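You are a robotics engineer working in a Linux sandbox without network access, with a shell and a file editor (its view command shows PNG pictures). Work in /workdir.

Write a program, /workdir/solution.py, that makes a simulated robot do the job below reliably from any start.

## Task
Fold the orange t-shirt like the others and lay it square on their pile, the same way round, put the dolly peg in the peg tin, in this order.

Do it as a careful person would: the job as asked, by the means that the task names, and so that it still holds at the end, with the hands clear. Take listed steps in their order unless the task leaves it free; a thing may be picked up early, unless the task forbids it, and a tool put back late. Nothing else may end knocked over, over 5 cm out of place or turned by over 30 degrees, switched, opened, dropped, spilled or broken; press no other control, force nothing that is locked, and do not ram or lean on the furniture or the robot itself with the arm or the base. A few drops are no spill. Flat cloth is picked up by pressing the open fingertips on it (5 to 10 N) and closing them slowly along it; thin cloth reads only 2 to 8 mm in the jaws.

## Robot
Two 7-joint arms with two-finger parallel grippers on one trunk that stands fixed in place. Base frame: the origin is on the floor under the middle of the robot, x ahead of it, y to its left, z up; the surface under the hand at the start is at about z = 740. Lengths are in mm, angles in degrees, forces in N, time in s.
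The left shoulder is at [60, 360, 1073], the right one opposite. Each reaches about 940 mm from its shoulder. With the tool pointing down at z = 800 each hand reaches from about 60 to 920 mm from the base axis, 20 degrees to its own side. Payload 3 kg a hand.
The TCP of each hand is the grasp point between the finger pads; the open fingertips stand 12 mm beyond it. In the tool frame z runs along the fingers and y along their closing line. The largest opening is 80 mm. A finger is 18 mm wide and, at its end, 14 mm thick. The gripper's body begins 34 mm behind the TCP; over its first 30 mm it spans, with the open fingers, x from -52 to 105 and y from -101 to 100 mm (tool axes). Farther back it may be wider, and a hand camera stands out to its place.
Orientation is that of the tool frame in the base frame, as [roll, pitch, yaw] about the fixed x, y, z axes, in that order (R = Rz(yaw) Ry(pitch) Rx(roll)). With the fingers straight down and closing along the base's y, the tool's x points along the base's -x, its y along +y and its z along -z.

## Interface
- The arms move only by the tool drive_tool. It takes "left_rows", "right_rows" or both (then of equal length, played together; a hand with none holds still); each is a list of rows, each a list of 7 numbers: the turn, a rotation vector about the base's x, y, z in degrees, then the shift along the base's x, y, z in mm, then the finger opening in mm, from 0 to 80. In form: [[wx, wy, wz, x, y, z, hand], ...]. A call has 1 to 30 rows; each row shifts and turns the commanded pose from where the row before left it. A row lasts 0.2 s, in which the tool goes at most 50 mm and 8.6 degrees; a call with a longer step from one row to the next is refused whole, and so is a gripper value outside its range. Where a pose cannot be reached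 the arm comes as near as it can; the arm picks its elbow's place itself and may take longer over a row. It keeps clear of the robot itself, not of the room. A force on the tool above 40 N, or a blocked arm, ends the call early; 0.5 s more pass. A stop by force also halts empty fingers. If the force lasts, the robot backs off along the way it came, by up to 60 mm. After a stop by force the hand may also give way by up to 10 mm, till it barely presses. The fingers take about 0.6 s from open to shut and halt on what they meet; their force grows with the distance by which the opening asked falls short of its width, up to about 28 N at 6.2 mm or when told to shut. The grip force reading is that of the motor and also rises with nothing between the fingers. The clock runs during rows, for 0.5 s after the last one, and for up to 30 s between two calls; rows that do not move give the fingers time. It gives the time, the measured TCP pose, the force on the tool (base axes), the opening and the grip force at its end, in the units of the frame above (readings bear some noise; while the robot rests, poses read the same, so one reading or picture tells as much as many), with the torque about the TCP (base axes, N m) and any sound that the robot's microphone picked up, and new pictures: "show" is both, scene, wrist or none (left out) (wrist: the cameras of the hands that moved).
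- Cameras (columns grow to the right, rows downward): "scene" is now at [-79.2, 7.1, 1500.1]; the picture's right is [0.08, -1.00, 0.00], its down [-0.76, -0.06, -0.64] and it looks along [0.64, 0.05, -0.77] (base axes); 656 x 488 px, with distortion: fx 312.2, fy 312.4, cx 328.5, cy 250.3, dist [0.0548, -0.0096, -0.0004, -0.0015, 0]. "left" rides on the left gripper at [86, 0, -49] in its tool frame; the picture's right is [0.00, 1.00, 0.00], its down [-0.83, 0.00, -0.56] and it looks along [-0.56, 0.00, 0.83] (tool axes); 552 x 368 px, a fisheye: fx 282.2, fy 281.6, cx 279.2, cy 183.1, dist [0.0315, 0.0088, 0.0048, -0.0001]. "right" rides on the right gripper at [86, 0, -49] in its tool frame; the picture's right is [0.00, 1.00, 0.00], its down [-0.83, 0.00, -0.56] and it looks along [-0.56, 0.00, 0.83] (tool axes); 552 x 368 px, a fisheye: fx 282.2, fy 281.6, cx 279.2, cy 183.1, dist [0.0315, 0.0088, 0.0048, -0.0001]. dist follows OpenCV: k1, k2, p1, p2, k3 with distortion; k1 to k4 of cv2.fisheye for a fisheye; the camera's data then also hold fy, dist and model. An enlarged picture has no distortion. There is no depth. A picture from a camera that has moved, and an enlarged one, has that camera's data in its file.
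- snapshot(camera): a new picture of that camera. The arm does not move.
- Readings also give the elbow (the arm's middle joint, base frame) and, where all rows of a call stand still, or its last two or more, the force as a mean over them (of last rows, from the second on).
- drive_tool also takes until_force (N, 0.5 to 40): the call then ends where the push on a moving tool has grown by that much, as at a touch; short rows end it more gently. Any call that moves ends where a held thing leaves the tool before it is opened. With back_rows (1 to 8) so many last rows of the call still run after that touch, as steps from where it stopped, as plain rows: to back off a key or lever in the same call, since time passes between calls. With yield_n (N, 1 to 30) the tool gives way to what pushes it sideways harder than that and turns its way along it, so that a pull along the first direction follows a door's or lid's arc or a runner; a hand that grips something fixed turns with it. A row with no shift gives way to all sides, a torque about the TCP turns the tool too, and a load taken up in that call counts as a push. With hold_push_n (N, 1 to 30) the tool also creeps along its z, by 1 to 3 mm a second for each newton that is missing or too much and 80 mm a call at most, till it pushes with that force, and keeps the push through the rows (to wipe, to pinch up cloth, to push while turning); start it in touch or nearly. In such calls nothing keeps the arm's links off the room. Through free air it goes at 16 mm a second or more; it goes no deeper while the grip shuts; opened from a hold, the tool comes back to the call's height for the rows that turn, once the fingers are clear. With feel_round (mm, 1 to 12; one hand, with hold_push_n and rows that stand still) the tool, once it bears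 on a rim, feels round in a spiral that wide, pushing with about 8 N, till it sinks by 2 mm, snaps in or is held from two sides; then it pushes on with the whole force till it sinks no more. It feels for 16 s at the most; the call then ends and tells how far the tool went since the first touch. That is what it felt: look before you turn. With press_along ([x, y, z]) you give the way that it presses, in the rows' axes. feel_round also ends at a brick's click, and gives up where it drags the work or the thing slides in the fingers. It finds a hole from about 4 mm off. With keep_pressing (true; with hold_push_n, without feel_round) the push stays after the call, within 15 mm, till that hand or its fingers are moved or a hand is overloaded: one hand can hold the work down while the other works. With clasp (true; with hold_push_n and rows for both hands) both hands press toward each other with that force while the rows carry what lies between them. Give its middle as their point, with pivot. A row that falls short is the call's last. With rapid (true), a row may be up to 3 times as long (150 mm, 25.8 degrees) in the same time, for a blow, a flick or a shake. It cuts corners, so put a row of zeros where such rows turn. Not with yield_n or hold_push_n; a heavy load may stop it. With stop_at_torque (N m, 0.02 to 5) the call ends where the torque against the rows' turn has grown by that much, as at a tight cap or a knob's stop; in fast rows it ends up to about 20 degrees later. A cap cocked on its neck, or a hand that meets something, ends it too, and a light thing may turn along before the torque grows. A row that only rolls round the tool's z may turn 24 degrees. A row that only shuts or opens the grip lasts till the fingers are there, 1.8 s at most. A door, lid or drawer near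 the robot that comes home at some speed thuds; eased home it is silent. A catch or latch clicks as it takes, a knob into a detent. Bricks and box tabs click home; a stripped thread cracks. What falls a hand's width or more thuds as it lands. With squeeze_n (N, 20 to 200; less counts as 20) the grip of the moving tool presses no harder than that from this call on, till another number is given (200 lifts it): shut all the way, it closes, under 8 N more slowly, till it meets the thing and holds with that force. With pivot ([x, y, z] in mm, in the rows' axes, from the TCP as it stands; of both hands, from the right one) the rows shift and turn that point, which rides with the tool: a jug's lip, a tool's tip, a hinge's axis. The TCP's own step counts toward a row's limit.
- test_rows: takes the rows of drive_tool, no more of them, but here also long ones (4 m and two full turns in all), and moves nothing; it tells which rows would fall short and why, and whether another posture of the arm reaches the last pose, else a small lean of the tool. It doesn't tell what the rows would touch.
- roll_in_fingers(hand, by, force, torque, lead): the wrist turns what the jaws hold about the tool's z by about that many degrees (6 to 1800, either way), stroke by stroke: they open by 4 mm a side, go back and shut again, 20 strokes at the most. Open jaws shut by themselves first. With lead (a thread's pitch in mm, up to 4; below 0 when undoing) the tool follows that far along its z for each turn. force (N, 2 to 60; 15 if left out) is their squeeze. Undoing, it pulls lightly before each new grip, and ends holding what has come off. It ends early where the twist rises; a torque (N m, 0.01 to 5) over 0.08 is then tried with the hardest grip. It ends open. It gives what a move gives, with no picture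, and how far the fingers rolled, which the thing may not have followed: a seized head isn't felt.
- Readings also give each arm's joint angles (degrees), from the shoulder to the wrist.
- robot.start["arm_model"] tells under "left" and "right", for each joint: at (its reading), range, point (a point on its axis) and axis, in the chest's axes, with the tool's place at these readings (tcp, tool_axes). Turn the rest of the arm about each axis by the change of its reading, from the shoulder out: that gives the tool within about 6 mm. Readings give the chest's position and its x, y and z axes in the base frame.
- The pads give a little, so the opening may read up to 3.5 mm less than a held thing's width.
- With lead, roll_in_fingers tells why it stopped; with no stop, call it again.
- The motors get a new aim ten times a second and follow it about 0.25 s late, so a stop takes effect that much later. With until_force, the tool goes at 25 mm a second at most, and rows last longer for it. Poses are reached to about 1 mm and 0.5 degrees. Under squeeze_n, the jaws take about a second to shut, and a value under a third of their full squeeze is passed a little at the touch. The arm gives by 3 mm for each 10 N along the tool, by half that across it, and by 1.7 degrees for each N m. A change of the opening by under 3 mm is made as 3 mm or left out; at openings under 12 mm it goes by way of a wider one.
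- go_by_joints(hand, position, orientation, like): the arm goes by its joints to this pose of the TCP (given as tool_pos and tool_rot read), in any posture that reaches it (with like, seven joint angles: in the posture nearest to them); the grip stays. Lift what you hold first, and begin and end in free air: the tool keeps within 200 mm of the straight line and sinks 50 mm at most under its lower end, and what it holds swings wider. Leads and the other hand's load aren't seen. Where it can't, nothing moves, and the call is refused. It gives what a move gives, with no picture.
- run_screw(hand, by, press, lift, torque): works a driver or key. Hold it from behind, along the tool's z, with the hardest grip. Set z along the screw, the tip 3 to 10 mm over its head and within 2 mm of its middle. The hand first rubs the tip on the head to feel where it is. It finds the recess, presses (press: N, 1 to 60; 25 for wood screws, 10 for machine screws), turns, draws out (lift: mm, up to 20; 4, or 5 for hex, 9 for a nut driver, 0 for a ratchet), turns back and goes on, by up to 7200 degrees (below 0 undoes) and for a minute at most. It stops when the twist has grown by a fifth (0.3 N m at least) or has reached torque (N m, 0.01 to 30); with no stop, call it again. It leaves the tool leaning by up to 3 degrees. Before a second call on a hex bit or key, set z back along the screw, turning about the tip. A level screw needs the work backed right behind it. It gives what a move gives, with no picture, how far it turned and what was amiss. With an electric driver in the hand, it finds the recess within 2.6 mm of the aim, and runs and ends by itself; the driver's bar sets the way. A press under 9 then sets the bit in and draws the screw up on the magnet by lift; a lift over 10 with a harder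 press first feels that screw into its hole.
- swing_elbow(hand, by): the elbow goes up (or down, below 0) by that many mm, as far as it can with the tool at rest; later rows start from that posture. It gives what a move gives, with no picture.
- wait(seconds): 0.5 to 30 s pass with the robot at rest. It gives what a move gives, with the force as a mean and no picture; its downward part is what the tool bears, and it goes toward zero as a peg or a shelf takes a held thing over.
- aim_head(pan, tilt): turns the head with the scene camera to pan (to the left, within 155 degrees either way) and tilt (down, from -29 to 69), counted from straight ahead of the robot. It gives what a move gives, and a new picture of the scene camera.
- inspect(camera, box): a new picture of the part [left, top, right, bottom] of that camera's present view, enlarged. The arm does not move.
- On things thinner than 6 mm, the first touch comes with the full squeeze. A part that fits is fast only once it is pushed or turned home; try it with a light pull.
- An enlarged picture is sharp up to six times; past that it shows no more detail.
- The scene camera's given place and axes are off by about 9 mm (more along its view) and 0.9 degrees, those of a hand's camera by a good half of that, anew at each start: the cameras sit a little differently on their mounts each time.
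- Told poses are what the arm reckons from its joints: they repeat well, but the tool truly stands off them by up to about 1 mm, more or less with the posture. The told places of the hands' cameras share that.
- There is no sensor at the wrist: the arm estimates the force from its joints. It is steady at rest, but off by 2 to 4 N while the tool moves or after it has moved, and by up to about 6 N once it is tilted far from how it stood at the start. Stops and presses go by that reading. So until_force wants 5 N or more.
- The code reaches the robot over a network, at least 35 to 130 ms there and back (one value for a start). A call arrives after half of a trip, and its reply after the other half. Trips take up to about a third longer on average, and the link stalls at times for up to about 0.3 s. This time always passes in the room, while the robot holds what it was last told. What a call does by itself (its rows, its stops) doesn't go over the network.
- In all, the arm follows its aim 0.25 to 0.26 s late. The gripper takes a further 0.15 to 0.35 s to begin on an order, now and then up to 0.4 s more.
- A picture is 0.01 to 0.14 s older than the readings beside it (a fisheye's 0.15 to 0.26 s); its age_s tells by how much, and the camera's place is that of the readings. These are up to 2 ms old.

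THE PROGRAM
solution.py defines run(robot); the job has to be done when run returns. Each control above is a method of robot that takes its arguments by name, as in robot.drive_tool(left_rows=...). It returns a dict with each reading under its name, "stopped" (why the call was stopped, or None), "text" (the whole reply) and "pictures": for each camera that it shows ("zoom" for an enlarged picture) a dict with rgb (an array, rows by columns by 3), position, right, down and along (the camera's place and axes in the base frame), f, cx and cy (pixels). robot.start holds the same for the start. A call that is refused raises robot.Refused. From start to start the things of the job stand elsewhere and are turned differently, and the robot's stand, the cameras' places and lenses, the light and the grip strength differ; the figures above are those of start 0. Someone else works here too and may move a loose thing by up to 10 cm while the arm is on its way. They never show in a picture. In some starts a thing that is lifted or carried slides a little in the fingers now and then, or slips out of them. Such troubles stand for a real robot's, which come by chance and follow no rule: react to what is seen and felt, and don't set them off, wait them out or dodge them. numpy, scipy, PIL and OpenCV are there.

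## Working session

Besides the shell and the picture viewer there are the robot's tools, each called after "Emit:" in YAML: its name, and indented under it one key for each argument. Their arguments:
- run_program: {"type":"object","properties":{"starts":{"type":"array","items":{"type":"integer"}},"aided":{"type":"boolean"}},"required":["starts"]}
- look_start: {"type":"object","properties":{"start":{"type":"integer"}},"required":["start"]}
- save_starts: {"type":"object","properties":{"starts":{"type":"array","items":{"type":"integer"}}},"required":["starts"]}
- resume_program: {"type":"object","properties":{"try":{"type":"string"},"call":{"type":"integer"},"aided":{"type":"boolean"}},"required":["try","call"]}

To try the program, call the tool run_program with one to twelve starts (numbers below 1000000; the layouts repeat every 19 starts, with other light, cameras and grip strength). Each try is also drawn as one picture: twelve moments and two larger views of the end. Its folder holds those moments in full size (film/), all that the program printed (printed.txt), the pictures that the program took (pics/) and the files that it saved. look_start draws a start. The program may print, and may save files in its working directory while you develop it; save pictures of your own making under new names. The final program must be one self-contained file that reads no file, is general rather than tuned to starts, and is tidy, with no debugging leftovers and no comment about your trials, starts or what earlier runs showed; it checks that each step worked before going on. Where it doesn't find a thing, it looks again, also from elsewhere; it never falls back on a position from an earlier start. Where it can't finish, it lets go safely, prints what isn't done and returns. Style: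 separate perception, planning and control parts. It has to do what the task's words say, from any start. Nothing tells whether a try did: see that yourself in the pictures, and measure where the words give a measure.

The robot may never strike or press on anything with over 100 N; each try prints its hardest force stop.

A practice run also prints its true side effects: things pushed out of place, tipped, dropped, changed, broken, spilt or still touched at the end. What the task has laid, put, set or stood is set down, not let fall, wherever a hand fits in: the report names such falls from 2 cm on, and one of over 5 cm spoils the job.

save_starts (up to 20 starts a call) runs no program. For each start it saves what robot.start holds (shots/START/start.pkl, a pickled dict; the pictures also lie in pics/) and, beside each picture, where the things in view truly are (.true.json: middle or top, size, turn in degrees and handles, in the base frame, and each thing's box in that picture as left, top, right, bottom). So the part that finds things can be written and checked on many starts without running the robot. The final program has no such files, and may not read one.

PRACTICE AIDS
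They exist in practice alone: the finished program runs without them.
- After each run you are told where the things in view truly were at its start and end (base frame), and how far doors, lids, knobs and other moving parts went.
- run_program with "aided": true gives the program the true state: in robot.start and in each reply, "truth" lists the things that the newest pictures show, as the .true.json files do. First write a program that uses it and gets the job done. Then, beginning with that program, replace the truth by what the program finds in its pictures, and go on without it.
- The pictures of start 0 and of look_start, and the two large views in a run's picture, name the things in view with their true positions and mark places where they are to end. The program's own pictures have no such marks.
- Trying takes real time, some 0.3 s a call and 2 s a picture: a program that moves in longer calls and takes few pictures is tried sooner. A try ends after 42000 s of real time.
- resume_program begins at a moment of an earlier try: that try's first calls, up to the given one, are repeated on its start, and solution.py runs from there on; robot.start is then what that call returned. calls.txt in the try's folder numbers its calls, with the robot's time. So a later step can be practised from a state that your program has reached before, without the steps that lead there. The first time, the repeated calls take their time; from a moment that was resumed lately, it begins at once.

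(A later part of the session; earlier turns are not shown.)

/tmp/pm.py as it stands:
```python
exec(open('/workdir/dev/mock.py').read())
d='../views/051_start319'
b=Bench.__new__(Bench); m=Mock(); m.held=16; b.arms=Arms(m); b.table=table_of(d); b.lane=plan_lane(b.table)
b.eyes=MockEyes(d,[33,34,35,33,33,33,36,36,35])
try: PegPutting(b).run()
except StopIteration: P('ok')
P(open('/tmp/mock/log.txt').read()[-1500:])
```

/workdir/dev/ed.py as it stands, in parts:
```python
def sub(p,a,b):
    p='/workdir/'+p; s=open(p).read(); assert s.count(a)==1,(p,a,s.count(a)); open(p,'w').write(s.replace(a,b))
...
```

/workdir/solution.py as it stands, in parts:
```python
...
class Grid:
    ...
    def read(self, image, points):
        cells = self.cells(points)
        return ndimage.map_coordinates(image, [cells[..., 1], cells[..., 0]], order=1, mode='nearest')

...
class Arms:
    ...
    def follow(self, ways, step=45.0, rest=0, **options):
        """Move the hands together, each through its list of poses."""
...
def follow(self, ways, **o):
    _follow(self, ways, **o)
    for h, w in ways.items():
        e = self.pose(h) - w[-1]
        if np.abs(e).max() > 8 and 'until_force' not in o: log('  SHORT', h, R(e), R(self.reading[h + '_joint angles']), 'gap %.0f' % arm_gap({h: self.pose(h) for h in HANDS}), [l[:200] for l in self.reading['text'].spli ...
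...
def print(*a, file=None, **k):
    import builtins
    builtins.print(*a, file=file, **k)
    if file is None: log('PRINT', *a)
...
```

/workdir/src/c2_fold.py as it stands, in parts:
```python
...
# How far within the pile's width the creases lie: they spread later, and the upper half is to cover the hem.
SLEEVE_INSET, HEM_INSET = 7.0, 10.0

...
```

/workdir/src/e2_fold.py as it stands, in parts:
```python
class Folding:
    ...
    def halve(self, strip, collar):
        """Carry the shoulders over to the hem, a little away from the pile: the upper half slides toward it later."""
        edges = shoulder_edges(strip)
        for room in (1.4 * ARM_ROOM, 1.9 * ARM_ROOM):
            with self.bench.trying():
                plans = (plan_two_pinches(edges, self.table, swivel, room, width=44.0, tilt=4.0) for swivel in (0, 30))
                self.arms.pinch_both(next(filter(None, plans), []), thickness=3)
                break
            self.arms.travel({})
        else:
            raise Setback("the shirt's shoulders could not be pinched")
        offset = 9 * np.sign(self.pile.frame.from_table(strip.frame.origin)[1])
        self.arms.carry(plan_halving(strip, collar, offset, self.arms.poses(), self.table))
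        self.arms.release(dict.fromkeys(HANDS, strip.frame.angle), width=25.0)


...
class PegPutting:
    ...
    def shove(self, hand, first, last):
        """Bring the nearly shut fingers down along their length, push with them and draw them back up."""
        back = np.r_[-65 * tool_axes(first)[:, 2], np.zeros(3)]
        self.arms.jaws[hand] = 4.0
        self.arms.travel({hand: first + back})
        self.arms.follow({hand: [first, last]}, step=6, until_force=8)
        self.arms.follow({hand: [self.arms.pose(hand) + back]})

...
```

```bash
cd /workdir; cat runs/053_start320/log.txt 2>/dev/null | tail -80; cat runs/053_start320/printed.txt | tail -30; cat dev/t16.py
```

```text
SHOVE right [482, -554, 757, 74, 6, 19] [378, -524, 757, 74, 6, 19]
t=106/95 shove.shove.travel r[488, -532, 818, 74, 5, 19] f[1, 1, 3] w4.0 g0 
t=109/97 work.shove.shove r[482, -553, 762, 74, 5, 19] f[0, 2, 2] w4.0 g0 stopped in row 12 (right hand): the force on the tool changed by as much as was asked; the commanded pose now 
t=110/99 work.shove.shove r[488, -532, 823, 74, 5, 19] f[1, 1, 0] w4.0 g0 
t=112/99 look.travel.rise r[488, -531, 1030, 74, 5, 19] f[1, 0, 1] w80.0 g0 
t=115/101 look.look.travel r[668, -477, 1040, 75, 6, 23] f[-1, 1, 0] w80.0 g0 
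LOOK 9 call 63 [[434, 137, 746], [413, 121, 746], [419, 25, 745], [406, 219, 745]] [487, 142, 745] 0.25 818.0
  SLAB [653, -534] 66.0 [134, 104] 0.967
t=118/104 look.look.travel r[504, -475, 1040, 75, 6, 23] f[1, -1, 1] w80.0 g0 
LOOK 10 call 66 [[434, 137, 746], [413, 121, 746], [419, 25, 745], [406, 219, 745]] [487, 142, 745] 0.25 818.0
t=121/106 look.look.travel r[415, -495, 1040, 75, 6, 23] f[1, 1, 1] w80.0 g0 
LOOK 11 call 69 [[434, 137, 746], [413, 121, 746], [419, 25, 745], [406, 219, 745]] [487, 142, 745] 0.25 818.0
PEGAT [404, -550] 180 [('dolly peg', [403.0, -551.0, 748.0]), ('peg tin', None), ('peg tin', [652.0, -534.0, 755.0])]
SHOVE right [482, -554, 757, 74, 6, 19] [378, -524, 757, 74, 6, 19]
t=125/110 shove.shove.travel r[487, -532, 818, 74, 6, 19] f[2, 1, 4] w4.0 g0 
t=128/112 work.shove.shove r[483, -553, 762, 74, 5, 19] f[1, 2, 3] w4.0 g0 stopped in row 12 (right hand): the force on the tool changed by as much as was asked; the commanded pose now 
t=129/112 work.shove.shove r[489, -532, 823, 74, 5, 19] f[1, 1, 3] w4.0 g0 
t=131/113 look.travel.rise r[490, -531, 1030, 75, 5, 19] f[2, 2, 2] w80.0 g0 
t=134/115 look.look.travel r[668, -477, 1040, 75, 6, 23] f[0, 0, 4] w80.0 g0 
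LOOK 12 call 77 [[434, 137, 746], [413, 121, 746], [419, 25, 745], [406, 219, 745]] [487, 142, 745] 0.25 818.0
  SLAB [653, -534] 66.0 [134, 104] 0.969
t=137/117 look.look.travel r[504, -474, 1041, 75, 6, 23] f[1, 0, 0] w80.0 g0 
LOOK 13 call 80 [[434, 137, 746], [413, 121, 746], [419, 25, 745], [406, 219, 745]] [487, 142, 745] 0.25 818.0
t=140/120 look.look.travel r[415, -495, 1040, 75, 6, 23] f[1, 1, 2] w80.0 g0 
LOOK 14 call 83 [[434, 137, 746], [413, 121, 746], [419, 25, 745], [406, 219, 745]] [487, 142, 745] 0.25 818.0
PEGAT [404, -550] 0 [('dolly peg', [403.0, -551.0, 748.0]), ('peg tin', None), ('peg tin', [652.0, -534.0, 755.0])]
SHOVE right [482, -554, 757, 74, 6, 19] [379, -524, 757, 74, 6, 19]
t=144/124 shove.shove.travel r[488, -532, 818, 74, 5, 19] f[1, 1, 1] w3.2 g0 
t=152/129 work.shove.shove r[379, -524, 757, 74, 5, 19] f[1, 0, 1] w3.2 g0 
t=152/129 work.shove.shove r[384, -502, 817, 74, 6, 19] f[1, 0, 3] w3.2 g0 
t=154/130 look.travel.rise r[384, -502, 1031, 74, 5, 19] f[0, 0, 1] w79.6 g0 
t=158/132 look.look.travel r[668, -477, 1040, 75, 6, 23] f[0, 1, 1] w79.6 g0 
LOOK 15 call 91 [[434, 137, 746], [413, 121, 746], [419, 25, 745], [406, 219, 745]] [487, 142, 745] 0.25 818.0
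  SLAB [653, -534] 66.0 [134, 104] 0.967
t=161/135 look.look.travel r[400, -446, 1040, 75, 6, 23] f[2, 0, 2] w79.6 g0 
LOOK 16 call 94 [[434, 137, 746], [413, 121, 746], [419, 25, 745], [406, 219, 745]] [487, 142, 745] 0.25 818.0
t=164/137 look.look.travel r[329, -492, 1040, 75, 6, 23] f[1, -1, 0] w79.6 g0 
LOOK 17 call 97 [[434, 137, 746], [413, 121, 746], [419, 25, 745], [406, 219, 745]] [487, 142, 745] 0.25 818.0
PEGAT [315, -545] 11 [('dolly peg', [315.0, -546.0, 748.0]), ('peg tin', None), ('peg tin', [652.0, -534.0, 755.0])]
PRINT Setback: no hand gets at both the peg and its tin
t=171/143 survey.survey.travel l[396, 225, 1092, -40, 0, 0] f[1, 0, 1] w80.0 g0 r[396, -225, 1091, 40, 0, 0] f[0, -1, 0] w79.6 g0 
t=176/146 survey.survey.travel l[489, 300, 1140, 0, 24, 0] f[2, 1, 0] w80.0 g0 r[488, -300, 1140, 0, 24, 0] f[1, 0, 2] w79.6 g0 
t=183/151 survey.survey.travel l[500, 441, 1180, -90, 0, -24] f[1, 0, -1] w80.0 g0 r[501, -442, 1180, 90, 0, 24] f[0, 0, 3] w79.6 g0 
t=188/155 survey.survey.travel l[592, 363, 1095, -130, -8, -9] f[0, -1, -1] w80.0 g0 r[593, -364, 1095, 130, -8, 9] f[0, -1, 1] w79.6 g0 
t=193/159 survey.survey.travel l[542, 285, 1241, -175, -24, -2] f[0, 0, 0] w80.0 g0 r[542, -285, 1240, 175, -24, 2] f[2, 0, 0] w79.6 g0 
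MOUNTS {'left': [7.463, -1.36, -17.085, -0.018, -0.67, -0.292], 'right': [4.991, -7.457, -7.204, 0.416, -0.409, -0.136]} {'left': [-0.144, 0.02], 'right': [-0.142, 0.029]}
t=201/167 look.look.travel r[602, -528, 1040, 165, -23, 6] f[2, 2, 1] w79.6 g0 
LOOK 18 call 116 [[434, 137, 746], [413, 121, 746], [419, 25, 745], [406, 219, 745]] [487, 142, 745] 0.25 818.0
  SLAB [651, -535] 66.0 [131, 101] 0.970
t=206/171 look.look.travel r[327, -495, 1041, 75, 7, 23] f[1, -1, 2] w79.6 g0 
LOOK 19 call 119 [[434, 137, 746], [413, 121, 746], [419, 25, 745], [406, 219, 745]] [487, 142, 745] 0.25 818.0
PEGAT [315, -545] 10 [('dolly peg', [315.0, -546.0, 748.0]), ('peg tin', None), ('peg tin', [652.0, -534.0, 755.0])]
PRINT Setback: no hand gets at both the peg and its tin
t=213/177 survey.survey.travel l[396, 224, 1091, -40, 0, 0] f[-1, 0, 0] w80.0 g0 r[396, -225, 1091, 40, 0, 0] f[0, -1, -1] w79.6 g0 
t=218/181 survey.survey.travel l[489, 299, 1141, 0, 24, 0] f[0, 0, 1] w80.0 g0 r[488, -300, 1140, 0, 24, 0] f[-2, 1, 3] w79.6 g0 
t=225/186 survey.survey.travel l[500, 442, 1180, -90, 0, -24] f[1, 0, 1] w80.0 g0 r[500, -441, 1181, 90, 0, 24] f[-1, 1, 1] w79.6 g0 
t=230/190 survey.survey.travel l[592, 363, 1094, -130, -8, -9] f[1, 1, 1] w80.0 g0 r[592, -364, 1094, 130, -8, 9] f[2, 1, 1] w79.6 g0 
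t=235/193 survey.survey.travel l[542, 284, 1240, -175, -24, -2] f[1, 1, -1] w80.0 g0 r[542, -285, 1240, 175, -24, 2] f[0, 0, 1] w79.6 g0 
MOUNTS {'left': [7.025, -1.448, -16.102, -0.073, -0.698, -0.262], 'right': [5.909, -7.221, -6.614, 0.45, -0.492, -0.132]} {'left': [-0.144, 0.02], 'right': [-0.142, 0.029]}
t=244/202 look.look.travel r[603, -528, 1040, 165, -23, 6] f[1, 0, 0] w79.6 g0 
LOOK 20 call 138 [[434, 137, 746], [413, 121, 746], [419, 25, 745], [406, 219, 745]] [487, 142, 745] 0.25 818.0
  SLAB [652, -535] 66.0 [130, 101] 0.970
t=248/205 look.look.travel r[328, -494, 1040, 75, 6, 23] f[2, 0, 0] w79.6 g0 
LOOK 21 call 141 [[434, 137, 746], [413, 121, 746], [419, 25, 745], [406, 219, 745]] [487, 142, 745] 0.25 818.0
PEGAT [315, -546] 10 [('dolly peg', [315.0, -546.0, 748.0]), ('peg tin', None), ('peg tin', [652.0, -534.0, 755.0])]
PRINT Setback: no hand gets at both the peg and its tin
t=256/211 survey.survey.travel l[396, 225, 1090, -40, 0, 0] f[2, 2, 0] w80.0 g0 r[396, -225, 1092, 40, 0, 0] f[0, -1, 2] w79.6 g0 
t=260/215 survey.survey.travel l[488, 300, 1140, 0, 24, 0] f[2, 0, 2] w80.0 g0 r[489, -300, 1140, 0, 24, 0] f[1, 0, 4] w79.6 g0 
t=268/221 survey.survey.travel l[501, 441, 1180, -90, 0, -24] f[0, 0, 1] w80.0 g0 r[500, -442, 1181, 90, 0, 24] f[0, 1, 1] w79.6 g0 
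t=272/224 survey.survey.travel l[592, 363, 1094, -130, -8, -9] f[1, 1, 0] w80.0 g0 r[592, -363, 1094, 130, -8, 9] f[0, 0, 2] w79.6 g0 
t=277/228 survey.survey.travel l[542, 285, 1240, -175, -24, -2] f[-1, 1, 0] w80.0 g0 r[542, -285, 1240, 175, -24, 2] f[1, -1, 1] w79.6 g0 
MOUNTS {'left': [7.341, -1.323, -16.828, -0.037, -0.662, -0.297], 'right': [5.868, -7.92, -6.542, 0.441, -0.546, -0.236]} {'left': [-0.144, 0.02], 'right': [-0.142, 0.029]}
t=286/237 look.look.travel r[603, -528, 1040, 165, -23, 6] f[2, 1, 1] w79.6 g0 
LOOK 22 call 160 [[434, 137, 746], [413, 121, 746], [419, 25, 745], [406, 219, 745]] [487, 142, 745] 0.25 818.0
  SLAB [652, -535] 66.0 [130, 101] 0.972
t=291/241 look.look.travel r[328, -495, 1041, 75, 6, 23] f[0, 1, 2] w79.6 g0 
LOOK 23 call 163 [[434, 137, 746], [413, 121, 746], [419, 25, 745], [406, 219, 745]] [487, 142, 745] 0.25 818.0
PEGAT [315, -545] 10 [('dolly peg', [315.0, -546.0, 748.0]), ('peg tin', None), ('peg tin', [652.0, -534.0, 755.0])]
PRINT Setback: no hand gets at both the peg and its tin
PRINT Not done the dolly peg is not in its tin
Setback: no hand gets at both the peg and its tin
Setback: no hand gets at both the peg and its tin
Setback: no hand gets at both the peg and its tin
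Setback: no hand gets at both the peg and its tin
Not done the dolly peg is not in its tin
# peg only; the peg is dropped against things on purpose
def run(robot):
    bench = Bench(Spy(robot)); arms = bench.arms
    T = {t['name']: t for t in robot.start['truth']}
    b = T['shallow laundry basket']; log(b)
    rng = np.random.default_rng(int(abs(robot.start['pictures']['scene']['position'][0]) * 100))
    st = Stacking(bench)
    basket = Frame(np.array(b['centre'][:2]), b['yaw'] + 90)
    todo = {'left': rng.choice(['far', 'far', 'side']), 'right': rng.choice(['tin', 'tin', 'pile'])}
    _bring = PegPutting.bring
    def bring(self, hand, first, last, tin):
        kind = todo.pop(hand, None)
        if not kind: return _bring(self, hand, first, last, tin)
        u, turn = rng.uniform(-1, 1), rng.choice([0, 0, 8, -8, 18, -18]); g = 10 + abs(turn) * 0.87
        if kind == 'far': p, a, z = basket.to_table((b['size'][1] / 2 + g, 60 * u)), basket.angle + 90, 68
        if kind == 'side': p, a, z = basket.to_table((50 * u, -b['size'][0] / 2 - g)), basket.angle, 68
        if kind == 'pile': p, a, z = st.pile.frame.to_table((40 * u, 98 + g)), st.pile.frame.angle, 60
        if kind == 'tin':
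            k = min(range(4), key=lambda k: abs(wrap(tin.frame.angle + 90 * k - (90 if u < 0.3 else 170))))
            a = tin.frame.angle + 90 * k; p = tin.frame.origin + (tin.size[k % 2] / 2 + g) * unit(a); a += 90; z = 48
        a += turn; mid = yaw_middle(hand, p); yaw = mid + wrap(a - mid, 180)
        goal = make_pose(p, TABLE + z, yaw, turned(first[4:], yaw - first[3]))
        log('DROP', kind, turn, R(goal))
        arms.carry({hand: [at_height(first, TABLE + 130), at_height(goal, TABLE + 130), goal]}, rest=2)
        self.open_and_rise(hand)
        if rng.random() < 0.35: V['forget'] = True
    PegPutting.bring = bring
    _tin = PegPutting.look_at_tin
    def look_at_tin(self, point):
        if V.pop('forget', 0): raise Setback('FORGET')
        return _tin(self, point)
    PegPutting.look_at_tin = look_at_tin
    _search = PegPutting.search
    def search(self, *a):
        peg = _search(self, *a); draw(peg.corners((100, 16)), (0, 255, 0))
        log('PEGAT', R(peg.origin), R(peg.angle), [(t['name'][:22], t.get('centre')) for t in arms.robot.truth or [] if 'peg' in t['name'] or 'basket' in t['name']])
        return peg
    PegPutting.search = search
    _shove = PegPutting.shove
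    def shove(self, hand, first, last):
        log('SHOVE', hand, R(first), R(last)); draw([first[:2], last[:2]], (255, 0, 255))
        _shove(self, hand, first, last)
    PegPutting.shove = shove
    try: PegPutting(bench).run()
    except Setback as e: print('Not done', e)
```

```bash
cd /workdir; cat src/b4_slab.py; cat src/b2_things.py
```

```text
class Slab:
    """Something oblong as seen from above: its frame lies at its middle, with x along its straight sides."""

    def __init__(self, outline, about=None):
        middle, sides, angle = cv2.minAreaRect(outline.astype(np.float32))
        about = angle + 90 * (sides[1] > sides[0]) if about is None else about
        frame = Frame(np.array(middle), about + wrap(angle - about, 90))
        local = frame.from_table(outline)
        flanks = local[np.abs(local[:, 0]) < local[:, 0].max() - 35]
        if len(flanks) > 40:
            slopes = [stats.siegelslopes(*flanks[flanks[:, 1] * side > 0][::3].T[::-1])[0] for side in (1, -1)]
            frame = Frame(frame.origin, frame.angle + heading((1.0, np.mean(slopes))))
            local = frame.from_table(outline)
        self.outline = outline
        self.frame = Frame(frame.to_table((local.min(0) + local.max(0)) / 2), frame.angle)
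        self.size = np.ptp(local, axis=0)
        self.fullness = cv2.contourArea(outline.astype(np.float32)) / self.size.prod()

    def beyond(self, points):
        return (np.abs(self.frame.from_table(points)) - self.size / 2).max(-1)

    def bulge(self):
        """The most by which a part of either side, or of the end that x points away from, stands out of the rest."""
        grid = Grid(-self.size / 2, self.size / 2, 1.0)
        mask = grid.fill(self.frame.from_table(self.outline))
        return max(np.median(side.argmax(0)) for side in (mask, mask[::-1], mask.T))

    def collar(self, direction=1):
        """The collar at the end toward which x points, or at the other end, and how far the outline is off it."""
        end = self.frame.to_table((direction * self.size[0] / 2, 0))
        return find_collar(self.outline, Frame(end, self.frame.angle + 90 + 90 * direction))

    def collar_first(self):
        return self if self.collar()[1] < self.collar(-1)[1] else Slab(self.outline, self.frame.angle + 180)


def creased_share(cloth, slab):
    """The share of a folded shirt's top, away from its collar, print and rim, that shows sharp shadows."""
    light = np.log(cloth.sight.rgb[..., 0].astype(np.float32) + 6)
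    sharp = ndimage.gaussian_gradient_magnitude(light, 2.0) > 0.035
    neck = slab.frame.to_table((slab.size[0] / 2, 0))
    plain = (depth_inside(cloth.sight.orange, cloth.grid) > 12) & (cloth.depth > 32)
    plain &= length(cloth.grid.points - neck) > 90
    return (sharp & plain).sum() / (plain.sum() + 1)


def find_neckline(cloth, slab):
    """The lowest point of the neckline on a folded shirt: its rib shows as two dark arcs, one within the other."""
    light = np.log(cloth.sight.rgb[..., 0].astype(np.float32) + 6)
    inside = depth_inside(cloth.sight.orange, cloth.grid) > 5
    xx, xy, yy = (inside * ndimage.gaussian_filter(light, 1.5, order=order) for order in ((0, 2), (1, 1), (2, 0)))
    rays = unit(slab.frame.angle + 180 + np.arange(-55, 56, 5)).T
    furrows = [np.clip(xx * x * x + 2 * xy * x * y + yy * y * y, -0.0033, 0.01) for x, y in rays]
    lows = slab.frame.to_table(Grid((-95, -60), (-30, 61), 2.0).points.reshape(-1, 1, 2) + (slab.size[0] / 2, 0))
    fits = []
    for radius in (35, 42, 50, 60):
        middles = lows + radius * unit(slab.frame.angle)
        score = sum(cloth.grid.read(furrow, middles + np.outer((radius, radius + RIB_WIDTH), ray)).mean(1)
                    for furrow, ray in zip(furrows, rays))
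        fits.append((-score.max(), lows[np.argmax(score), 0]))
    return cheapest(fits)[0]


def faults_of_fold(cloth, slab, size, slack):
    """In what a folded shirt is unlike those on the pile; a slack of 0 asks for the best, one of 1 for what will do."""
    aside = abs(slab.frame.from_table(find_neckline(cloth, slab))[1])
    checks = {'its size is wrong': np.all(np.abs(slab.size - size) < 17 + 5 * slack),
              'it is not square': slab.fullness > 0.82 - 0.03 * slack,
              'something sticks out': slab.bulge() < 12 + 4 * slack,
              'its collar is not in the middle': aside < 17 + 9 * slack,
              'its front is not on top': cloth.print_shows,
              'it is not smooth': creased_share(cloth, slab) < 0.07 + 0.03 * slack}
    return [fault for fault, fine in checks.items() if not fine]


def edge_offset(slab, pile):
    """The most by which a corner of a slab lies off the pile's edges."""
    return np.abs(turned(slab.frame.corners(slab.size) - pile.frame.corners(pile.size), -pile.frame.angle)).max()


def find_peg(masks, ground, grid):
    """The dolly peg: in one of the masks of wood, a thing of its length and width with its ground all round it."""
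    found = []
    for wood in masks:
        for part in blobs(ndimage.binary_closing(wood, np.ones((int(6 / grid.cell) | 1,) * 2)), grid, 500):
            middle, sides, angle = cv2.minAreaRect(grid.points[part].astype(np.float32))
            around = ground[np.abs(depth_inside(~part, grid) - 12) < 4].mean()
            unlike = abs(max(sides) - PEG_LENGTH) / 30 + abs(min(sides) - PEG_WIDTH) / 20 + 3 * max(0.8 - around, 0)
            if unlike < 1.3:
                found.append((unlike, Frame(np.array(middle), angle + 90 * (sides[1] > sides[0]))))
    if not found:
        raise Setback('the dolly peg is not in sight')
    return min(found, key=lambda option: option[0])[1]


def lies_in(peg, tin):
    return tin.beyond(peg.corners((PEG_LENGTH, 0))).max() < 0


def is_in_place(tin, sight):
    """Whether a close view shows the tin's yellow where the tin was seen before, and not beside it."""
    beyond = tin.beyond(sight.grid.points[sight.yellow])
    return (beyond < 0).sum() > 1500 and (beyond > 11).sum() < 120


def blobs(mask, grid, least):
    """The connected parts of a mask that cover at least that many square mm, largest first."""
    _, labels, sizes, _ = cv2.connectedComponentsWithStats(mask.astype(np.uint8))
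    areas = sizes[1:, cv2.CC_STAT_AREA] * grid.cell ** 2
    return [labels == index + 1 for index in np.argsort(-areas) if areas[index] >= least]


def find_blob(mask, grid, areas, name):
    """The outline of the largest part of a mask whose area lies in a range."""
    parts = [part for part in blobs(mask, grid, areas[0]) if part.sum() * grid.cell ** 2 < areas[1]]
    if not parts:
        raise Setback(f'{name} is not in sight')
    return grid.outline(parts[0])


def depth_inside(mask, grid):
    return np.minimum(cv2.distanceTransform(mask.astype(np.uint8), cv2.DIST_L2, 5), 1e4) * grid.cell


def without_specks(mask, grid, size):
    cells = int(size / grid.cell) | 1
    return cv2.morphologyEx(mask.astype(np.uint8), cv2.MORPH_OPEN, np.ones((cells, cells), np.uint8)) > 0


def bare_table(rgb, tints, seen, grid):
    """Where the colour is the table's usual one, and where it drifts off that only slowly, as with the light."""
    def near(colour):
        return seen & np.all(np.abs(tints - colour) < (0.16, 0.06), -1)

    light = rgb.max(-1).astype(np.float32)
    usual = bare = near(0.0) & (light < OVEREXPOSED)
    window = (int(110 / grid.cell),) * 2
    for _ in range(4):
        wide = without_specks(bare, grid, 40).astype(np.float32)
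        share = cv2.blur(wide, window)
        brightest = np.maximum(1.15 * cv2.blur(light * wide, window) / (share + 0.01), OVEREXPOSED)
        drifted = cv2.blur(tints * wide[..., None], window) / (share + 0.08)[..., None]
        bare = usual | near(drifted) & (light < brightest)
    return usual, bare


class Sight:
    """A view laid on a level of the table and sorted by colour."""

    def __init__(self, view, table_tint, grid, z):
        self.view, self.table_tint, self.grid = view, table_tint, grid
        self.rgb, self.seen = view.from_above(grid, z)
        tints = tint(self.rgb) - table_tint
        warm, green = np.moveaxis(tints, -1, 0)
        self.greenness = green
        self.usual, self.bare = bare_table(self.rgb, tints, self.seen, grid)
        self.orange = without_specks(self.seen & (warm > 0.8) & (np.abs(green + 0.04) < 0.17), grid, 3)
        self.yellow = without_specks(self.seen & (warm > 0.7) & (green > 0.14), grid, 3)
        self.wood = without_specks(self.seen & (np.abs(warm - 0.62) < 0.28) & (np.abs(green - 0.04) < 0.09), grid, 3)
        self.green = without_specks(self.seen & (warm < 0.45) & (green > 0.19), grid, 3)

    def on_level(self, z):
        return Sight(self.view, self.table_tint, self.grid, z)


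class TableMap:
    """Where the table is and what stands on it."""

    GRID = Grid((150, -1050), (1150, 900), 3.0)

    def __init__(self, sights):
        grid = self.GRID
        self.sights, self.seen = sights, sum(sight.seen.astype(int) for sight in sights)
        usual = blobs(without_specks(self.agreed('usual', 0.3), grid, 12), grid, 1e5)
        if not usual:
            raise Setback('the table is not in sight')
        rows = np.flatnonzero(usual[0].any(1))
        near = grid.points[rows, usual[0][rows].argmax(1)]
        slope, offset = stats.siegelslopes(near[:, 0], near[:, 1])
        outline = grid.outline(usual[0] & (grid.points @ (1, -slope) >= offset))
        self.top = grid.fill(cv2.convexHull(outline.astype(np.float32))[:, 0])
        self.from_edge = depth_inside(self.top, grid) - depth_inside(~self.top, grid)
        self.far_edge = np.where(self.top, grid.points[..., 0], 0).max(1)
        self.boxes = self._find_boxes()
        bare = blobs(without_specks(self.top & self.agreed('bare', 0.3), grid, 12), grid, 0)[0]
        self._set_things(self.top & ~bare, self.agreed('yellow') | self.agreed('wood'))

    def agreed(self, colour, share=0.5):
        return sum(getattr(sight, colour).astype(int) for sight in self.sights) > share * self.seen

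    def _find_boxes(self):
        """The oblongs that the large things cover; the basket's walls are told from the table only in some views."""
        grid = self.GRID
        votes = sum((sight.seen & ~sight.bare & ~sight.on_level(TABLE + 48).bare).astype(int) for sight in self.sights)
        solid = without_specks(ndimage.binary_fill_holes(self.top & (votes > 0.25 * self.seen)), grid, 70)
        return grid.fill(*(cv2.boxPoints(cv2.minAreaRect(grid.outline(part).astype(np.float32)))
                           for part in blobs(solid, grid, 25e3)))

    def _find(self, colour, areas, name):
        return find_blob(self.agreed(colour) & (self.from_edge > -9), self.GRID, areas, name).mean(0)

    def find_shirt(self):
        return self._find('orange', (6e3, 3e5), 'the orange shirt')

    def find_pile(self):
        return self._find('green', (15e3, 9e4), 'the pile of shirts')

    def find_tin(self):
        return self._find('yellow', (6e3, 4e4), 'the peg tin')

    def find_peg(self):
        ground = self.agreed('bare') | self.agreed('yellow')
        return find_peg([self.agreed('wood', share) & self.top for share in (0.3, 0.5)], ground, self.GRID).origin

    def _set_things(self, things, low):
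        grid = self.GRID
        parts = blobs(without_specks(things & (self.from_edge > 9), grid, 8), grid, 500)
        self.things, self.low = things & np.any(parts, 0), low
        tall = without_specks(self.things & (depth_inside(~without_specks(low, grid, 8), grid) > 15), grid, 8)
        tall = ~without_specks(~(tall | self.boxes), grid, 70)
        self.from_things, self.from_tall = (depth_inside(~mask, grid) - depth_inside(mask, grid)
                                            for mask in (self.things | tall, tall))

    def update(self, sight):
        """Take in what has moved; what the shirt hides stays as it was last seen."""
        sight = Sight(sight.view, sight.table_tint, self.GRID, TABLE)
        known = ndimage.minimum_filter(sight.seen, 5)
        known &= depth_inside(without_specks(~sight.orange, self.GRID, 110), self.GRID) > 25
        self._set_things(np.where(known, ~sight.bare, self.things),
                         np.where(known, sight.yellow | sight.wood, self.low))

    def leave_out(self, *polygons):
        self._set_things(self.things & ~self.GRID.fill(*polygons), self.low)

    def clearance(self, points, tall=False):
        """How far points are from all things, or from those that are taller than the tin."""
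        return self.GRID.read(self.from_tall if tall else self.from_things, points)

    def inset(self, points):
        return self.GRID.read(self.from_edge, points)

    def overreach(self, points):
        """How far points reach beyond the table's far edge, behind which tall things may stand."""
        rows = self.far_edge > np.median(self.far_edge) - 100
        return (points[:, 0] - np.interp(points[:, 1], self.GRID.points[rows, 0, 1], self.far_edge[rows])).max()

    def room(self, points):
        return np.minimum(self.clearance(points), self.inset(points))
```

```bash
cd /workdir; cat > /tmp/edit.py <<'E'
exec(open('dev/ed.py').read())
sub('src/c2_fold.py','SLEEVE_INSET, HEM_INSET = 7.0, 10.0','SLEEVE_INSET, HEM_INSET = 5.0, 11.0')
sub('src/e2_fold.py','offset = 9 * np.sign','offset = 13 * np.sign')
sub('src/e2_fold.py','''        self.arms.follow({hand: [first, last]}, step=6, until_force=8)
''','''        for pose in (first, last):
            self.arms.follow({hand: [pose]}, step=6, until_force=8)
''')
E
python /tmp/edit.py; cat src/*.py > solution.py; python /tmp/q.py 2>&1 | tail -5; timeout 500 python /tmp/pm.py 2>&1 | tail -25; python dev/unused.py; awk 'length>120' src/*.py; python -m pyflakes solution.py 2>&1 | head
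```

```text
-> 
Setback: the orange shirt is not in sight
-> 
-> 
214 Frame(origin=array([673.3, -93.3]), angle=np.float64(18.740789160212447)) 4.596663236618042
Setback: the dolly peg is not in sight
Setback: the dolly peg is not in sight
Setback: the dolly peg is not in sight
ok
  LANE [350, -280] 15.0
PEG
  SLAB [693, -549] 120.1 [136, 105] 0.974
t=0/4 work.take.travel l[738, 167, 792, -112, 11, -5] f[0, 0, 0] w32.0 g25 
t=0/4 f.work.take l[738, 167, 787, -112, 11, -5] f[0, 0, 0] w32.0 g25 
t=0/4 f.work.take l[738, 167, 787, -112, 11, -5] f[0, 0, 0] w16.0 g25 
t=0/4 work.bring.carry l[570, -140, 792, -120, 0, 0] f[0, 0, 0] w16.0 g25 
t=0/4 f.work.bring l[570, -140, 786, -120, 0, 0] f[0, 0, 0] w16.0 g25 
t=0/4 work.bring.open_and_rise l[570, -140, 851, -120, 0, 0] f[0, 0, 0] w32.0 g25 
  SLAB [693, -548] 120.5 [136, 105] 0.970
PRINT Setback: the dolly peg is not in sight
PRINT Setback: the dolly peg is not in sight
PRINT Setback: the dolly peg is not in sight
t=0/6 shove.travel.rise l[570, -140, 1030, -120, 0, 0] f[0, 0, 0] w16.0 g25 
t=0/6 work.shove.travel l[684, 29, 818, -18, 19, -6] f[0, 0, 0] w16.0 g25 
t=0/6 f.work.shove l[682, 30, 813, -18, 19, -6] f[0, 0, 0] w16.0 g25 
t=0/6 f.work.shove l[683, 35, 810, -18, 19, -6] f[0, 0, 0] w16.0 g25 
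t=0/6 f.work.shove l[704, 28, 871, -18, 19, -6] f[0, 0, 0] w16.0 g25 
  SLAB [693, -548] 120.5 [136, 105] 0.970

1813 lines
python3.13: No module named pyflakes
```

```bash
cd /workdir; cat src/c1_plan.py
```

```text
# ======================================================================================
# Planning
# ======================================================================================

SHOULDER = {hand: np.array([60.0, 360.0 * side, 1073.0]) for hand, side in SIDE.items()}
UPPER_ARM, FOREARM, WRIST_BACK, WRIST_ASIDE = 326.6, 392.8, 207.0, 88.0
LEAST_STRETCH, MOST_STRETCH, ARM_RADIUS, ARM_ROOM = 245.0, 703.0, 52.0, 38.0
YAW_RANGE = 145.0
THING_HEIGHT, MOST_OVERREACH = 58.0, 35.0
HOP_Z, TRAVEL_Z = TABLE + 90.0, TABLE + 290.0
PARKING = {hand: make_pose((300.0, 600.0 * side), TABLE + 320, -45.0 * side) for hand, side in SIDE.items()}
# In the tool frame: the underside of the gripper's body and of its camera, and the wrist above them.
BODY = np.array([(x, y, -34.0) for x in range(-34, 35, 17) for y in range(-100, 101, 25)]
                + [(x, y, -34.0) for x in (-52, 52, 70, 88, 105) for y in (-24, 0, 24)]
                + [(x, y, -220.0) for x, y in 55 * unit(np.arange(0, 360, 45)).T])

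Pinch = namedtuple('Pinch', 'pose slide width cost')
PINCH_WIDTH = 40.0


def yaw_middle(hand, point):
    """The yaw at which the wrist's last joint stands in the middle of its range."""
    return heading(point[:2] - SHOULDER[hand][:2]) - 45.0 * SIDE[hand]


def within_wrist(hand, point, yaw):
    middle = yaw_middle(hand, point)
    return middle + wrap(yaw - middle)


def wrist_of(hand, pose):
    """The middle of the wrist, and the direction of its hinge toward the other arm."""
    along = tool_axes(pose)[:, 2]
    flange = pose[:3] - WRIST_BACK * along
    hinge = np.cross(along, flange - SHOULDER[hand])
    hinge /= length(hinge)
    return flange - WRIST_ASIDE * np.cross(hinge, along), hinge * SIDE[hand]


def stretch_of(hand, pose):
    return length(wrist_of(hand, pose)[0] - SHOULDER[hand])


def in_reach(hand, pose):
    return (LEAST_STRETCH <= stretch_of(hand, pose) <= MOST_STRETCH
            and abs(pose[3] - yaw_middle(hand, pose)) <= YAW_RANGE)


def eased(hand, pose):
    """The pose turned into the wrist's range, and leaning to or from the shoulder as far as its reach needs."""
    pose = pose.copy()
    middle = yaw_middle(hand, pose)
    pose[3] = np.clip(pose[3], middle - YAW_RANGE + 1, middle + YAW_RANGE - 1)
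    step = unit(heading(SHOULDER[hand][:2] - pose[:2])) * (2.0 if stretch_of(hand, pose) > FOREARM else -2.0)
    while length(pose[4:]) < 54 and not in_reach(hand, pose):
        pose[4:] += step
    return pose


def posture(hand, pose):
    """Roughly the joint angles with which the arm holds a pose with its elbow up, and the place of that elbow."""
    reach = wrist_of(hand, pose)[0] - SHOULDER[hand]
    span, bearing = length(reach), heading(reach)
    cosines = [(UPPER_ARM ** 2 + a ** 2 - b ** 2) / (2 * UPPER_ARM * a) for a, b in ((span, FOREARM), (FOREARM, span))]
    at_shoulder, at_elbow = np.degrees(np.arccos(np.clip(cosines, -1, 1)))
    slant = heading((reach[2], length(reach[:2]))) - at_shoulder
    upper, elbow = slant - 14.6, 206.8 - at_elbow
    angles = [-SIDE[hand] * bearing, upper, 0.0, elbow, 0.0, 180 - upper - elbow + pose[4:] @ unit(bearing),
              SIDE[hand] * (pose[3] - bearing)]
    up, out = UPPER_ARM * unit(slant)
    return angles, SHOULDER[hand] + (*(out * unit(bearing)), up)


def arm_balls(hand, pose):
    """The middles of a row of balls that covers the forearm and the hand."""
    (wrist, hinge), elbow = wrist_of(hand, pose), posture(hand, pose)[1]
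    in_hand = [(0, 0, -240), (0, 0, -140), (0, 55, -70), (0, -55, -70), (60, 0, -70)]
    return np.vstack([np.linspace(elbow, wrist + 80 * hinge, 5), wrist, in_base(pose, in_hand)])


def gap_between(balls, others):
    return length(balls[:, None] - others).min() - 2 * ARM_RADIUS


def arm_gap(poses):
    return gap_between(*itertools.starmap(arm_balls, poses.items()))


def parted(poses, gap, lean=0.0, shift=0.0):
    """Both hands' poses, leaning or shifted apart in steps of that size till the arms keep a gap.

    Far from the robot neither hand shifts ahead, and near it neither shifts back.
    """
    away = unit(heading(poses['left'] - poses['right']))
    back = np.copysign(away[0], (poses['left'][0] + poses['right'][0]) / 2 - 500)
    steps = {hand: make_pose(shift * (side * away - (back, 0)), 0.0, 0.0, side * lean * away)
             for hand, side in SIDE.items()}
    for count in range(9):
        apart = {hand: eased(hand, poses[hand] + count * steps[hand]) for hand in HANDS}
        if arm_gap(apart) > gap:
            break
    return apart


def plan_going_on(ways, poses):
    """The rest of the ways from where a move fell short, with the hands leaning apart up to their last poses."""
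    lean = make_pose((0, 0), 0, 0, 6 * unit(heading(poses['left'] - poses['right'])))
    passed = np.argmin(sum(length((way - poses[hand])[:, :3]) for hand, way in ways.items()))
    return {hand: [pose + SIDE[hand] * lean for pose in (poses[hand], *way[passed + 1:-1])] + way[-1:]
            for hand, way in ways.items()}


def in_base(pose, points):
    return pose[:3] + np.asarray(points) @ tool_axes(pose).T


def fingertips(pose, width):
    return in_base(pose, [(x, side * (width / 2 + 14), 10) for x in (-9, 9) for side in (-1, 1)])


def is_clear(pose, width, table, headroom=14.0, margin=12.0):
    """Whether the hand keeps off the table with its body, and off what stands on and behind it altogether."""
    body = in_base(pose, BODY)
    points = np.vstack([body, fingertips(pose, width)])
    return body[:, 2].min() > TABLE + headroom and table.overreach(body) < MOST_OVERREACH and all(
        np.all(table.clearance(points[points[:, 2] < top, :2], tall) > margin)
        for top, tall in ((TIN_RIM + 8, False), (TABLE + THING_HEIGHT, True)))


def plan_letting_go(hand, pose, table):
    """The pose brought within reach, drawn back and raised till the hand's body is off the cloth and other things."""
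    pose = eased(hand, pose)
    pose[0] -= max(table.overreach(in_base(pose, BODY)) + 15 - MOST_OVERREACH, 0)
    while pose[2] < HOP_Z and not is_clear(eased(hand, pose), 28.0, table, headroom=38.0):
        pose = at_height(pose, pose[2] + 3)
    return eased(hand, pose)


def plan_setting_down(hand, way, table):
    """A way with its last stretch kept off what stands on the table."""
    return way[:-1] + [plan_letting_go(hand, pose, table) for pose in np.linspace(*way[-2:], 5)[2:]]


def camera_pose(point, height, yaw, lean=24.0):
    """The pose that holds the hand's camera over a point; at this lean it looks straight down past the fingers."""
    pose = make_pose(point, TABLE + height, yaw, lean * unit(yaw))
    pose[:3] -= tool_axes(pose) @ CAMERA
    return pose


def plan_look(hand, point, height, yaw_now):
    """A pose from which the hand's camera sees a point from above, or from as near there as it gets."""
    easy = SHOULDER[hand][:2] + (450.0, 0.0)
    for share in np.linspace(0, 1, 21):
        for yaw in sorted(range(-270, 271, 15), key=lambda yaw: abs(yaw - yaw_now)):
            pose = camera_pose(point + share * (easy - point), height, yaw)
            if in_reach(hand, pose):
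                return pose
    raise Setback('there is no pose to look from')


def picture_box(pose, point, radius):
    """The part of the hand camera's picture that shows a circle on the table."""
    circle = np.column_stack([point + radius * unit(np.arange(0, 360, 15)).T, np.full(24, TABLE)])
    rays = ((circle - pose[:3]) @ tool_axes(pose) - CAMERA) @ CAMERA_AXES.T
    across = length(rays[:, :2])[:, None]
    pixels = PICTURE_SIZE / 2 + FOCAL_LENGTH * rays[:, :2] / across * np.arctan2(across, rays[:, 2:])
    pixels = np.clip(pixels, 0, PICTURE_SIZE - 1)
    return [int(value) for value in (*pixels.min(0), *pixels.max(0))]


def make_pinch(hand, spot, closing, flip, lean, width=PINCH_WIDTH, tilt=1.5):
    """A pinch of an edge: the inner finger stays on the cloth at the spot, the outer one scoops the edge up to it.

    The tilt lowers the outer finger, but not onto the table, where it would jam as it slides.
    """
    slide = (width / 2 - 4) * unit(closing)
    pose = make_pose(spot - width / 2 * unit(closing), TABLE + 12, within_wrist(hand, spot, closing + flip),
                     lean * unit(closing + 90) - tilt * unit(closing))
    return Pinch(pose, slide, width, 0.0)


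def plan_upright_pinch(hand, spot, closing, **style):
    """A pinch where nothing is in the hand's way."""
    flip = min((-90, 90), key=lambda flip: abs(wrap(closing + flip - yaw_middle(hand, spot))))
    return make_pinch(hand, spot, closing, flip, 0, **style)


def possible_pinches(hand, edge, depth, table, yaw_wanted, swivel, **style):
    """The pinches of an edge that are within reach and clear of other things, the handiest first."""
    spot = edge.point + depth * unit(edge.inward)
    options = []
    for turn, flip, lean in itertools.product(range(-swivel, swivel + 1, 15), (-90, 90), range(-30, 31, 3)):
        pinch = make_pinch(hand, spot, edge.inward + turn, flip, lean, **style)
        twist = 0.05 * abs(pinch.pose[3] - yaw_wanted) + 0.1 * abs(pinch.pose[3] - yaw_middle(hand, spot))
        options.append(pinch._replace(cost=abs(turn) + 1.5 * abs(lean) + twist))
    for pinch in sorted(options, key=lambda pinch: pinch.cost):
        ends = pinch.pose, pinch.pose + np.r_[pinch.slide, np.zeros(4)]
        if all(in_reach(hand, pose) and is_clear(pose, pinch.width, table, headroom=9.0) for pose in ends):
            yield pinch


def plan_pinch(hand, edge, depth, table, yaw_wanted, swivel):
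    return next(possible_pinches(hand, edge, depth, table, yaw_wanted, swivel), None)


def plan_two_pinches(edges, table, swivel, room=ARM_ROOM, width=PINCH_WIDTH, **style):
    """Ever deeper pinches of two edges by the left and the right hand, with the cameras turned outward."""
    outward = {hand: wrap(heading(edges[0].point - edges[1].point) - 90) - 90 * side for hand, side in SIDE.items()}
    plans = []
    for depth in (width - 14, width - 6, width + 2):
        lefts, rights = (
            [pinch for pinch in possible_pinches(hand, edge, depth, table, outward[hand], swivel, width=width, **style)
             if abs(pinch.pose[3] - outward[hand]) < 90] for hand, edge in zip(HANDS, edges))
        balls = [arm_balls('right', right.pose) for right in rights]
        options = []
        for left in lefts:
            own = arm_balls('left', left.pose)
            options += [(left.cost + right.cost + 2 * max(room - gap, 0), left, right)
                        for right, others in zip(rights, balls) if (gap := gap_between(own, others)) > 14]
        if not options:
            break
        plans.append(dict(zip(HANDS, cheapest(options))))
    return plans


def plan_lane(table):
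    """Where to spread the shirt: the frame's origin is at the collar and its x runs to the hem."""
    def along_lane(shape):
        points = np.concatenate([np.linspace(a, b, 5) for a, b in zip(shape, np.roll(shape, -1, 0))])
        return points * (-1, 1) + (SHIRT_LENGTH, 0)

    def lack(have, want):
        return np.maximum(want - have, 0) ** 2

    origins = Grid((220, -650), (620, 450), 10.0).points.reshape(-1, 1, 2)
    best = []
    for angle in range(-30, 31, 3):
        trunk, whole = (origins + turned(along_lane(shape), angle) for shape in (TRUNK, SHIRT))
        cost = 20 * lack(table.inset(trunk).min(1), 25) + lack(table.clearance(trunk).min(1), 80)
        cost += lack(table.clearance(whole).min(1), 40) + 2.5 * angle ** 2
        for hand, side in SIDE.items():
            near, far = (length(origins[:, 0] + turned((along, 75 * side), angle) - SHOULDER[hand][:2])
                         for along in (20, SHIRT_LENGTH))
            cost += 10 * lack(near, 330) + 0.1 * lack(740, far) + 2 * lack(830, far)
        best.append((cost.min(), origins[np.argmin(cost), 0], float(angle)))
    return Frame(*cheapest(best))


def away_from(place):
    return lambda point: -length(point - place)


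def near_corners(liked, other):
    """Which tip to hang the shirt from, given two pairs of corners on the wearer's right and left.

    With the wearer's left side in the right hand, the shirt's back comes to lie on top.
    """
    return lambda point: 3 * np.min(length(np.vstack([liked, other]) - point) + (120, 0, 160, 40))


def plan_drawing_out(lane, yaw):
    """The right hand's first and last poses for drawing the hanging shirt out, its end within the left hand's reach."""
    less = np.clip(length(lane.to_table((200, 0)) - SHOULDER['left'][:2]) - 720, 0, 100)
    return (make_pose(lane.to_table((250, 180 + less / 3)), TABLE + 550, yaw),
            make_pose(lane.to_table((150, less - 320)), TABLE + 230, yaw))


class Pair(namedtuple('Pair', 'lane yaws span')):
    """Both hands abreast of the lane."""

    def at(self, along, z, aside=0.0):
        """The hands' poses, leaning apart where the arms would meet."""
        return parted({hand: make_pose(self.lane.to_table((along, aside + side * self.span / 2)), z, self.yaws[hand])
                       for hand, side in SIDE.items()}, 15.0, lean=3.0)


def plan_laying_away(pair, table):
    """The hands' first and last poses for laying the hanging shirt down away from the robot."""
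    def cost(place):
        ends = pair.lane.to_table(np.add(place, [(0, pair.span / 2), (0, -pair.span / 2)]))
        reach = length(pair.lane.to_table(np.add(place, (-235, 0))) - SHOULDER['left'][:2])
        return (0.2 * length(np.subtract(place, (385, 0))) + 0.5 * max(reach - 820, 0)
                + max(table.overreach(ends) + 80, 0) - min(table.clearance(ends).min(), 50))

    if pair.span < 400:
        return pair.at(-20, TABLE + 450), pair.at(415, TABLE + 32)
    along, aside = min(itertools.product(range(345, 416, 10), range(-40, 81, 10)), key=cost)
    return pair.at(along - 365, TABLE + 350, aside), pair.at(along, TABLE + 32, aside)


def plan_laying_toward(pair):
    """The hands' first and last poses for laying the hanging shirt down toward the robot."""
    for along in range(540, 400, -10):
        first = pair.at(along, TABLE + 425)
        if all(in_reach(hand, first[hand]) for hand in HANDS):
            break
    return first, pair.at(60, TABLE + 26)


def plan_drawing(first, last, count=6):
    """A way that lays hanging cloth down behind the hand: level at first, then ever steeper."""
    shares = np.linspace(0, 1, count + 1)
    return [at_height(first + share * (last - first), first[2] + share ** 1.25 * (last[2] - first[2]))
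            for share in shares]
```

```bash
cd /workdir; cat src/*.py > solution.py; cp solution.py dev/solution_054.py; rm -rf /tmp/src_054; cp -r src /tmp/src_054; python -c "import solution; print('ok')"; grep -n "open(\|log(\|Spy\|truth" solution.py
```

```text
ok
157:        grey = np.log(rgb.mean(-1) + 6)
197:    level = np.log(cv2.GaussianBlur(rgb.astype(np.float32), (0, 0), 0.8) + 6)
613:    light = np.log(cloth.sight.rgb[..., 0].astype(np.float32) + 6)
623:    light = np.log(cloth.sight.rgb[..., 0].astype(np.float32) + 6)
```

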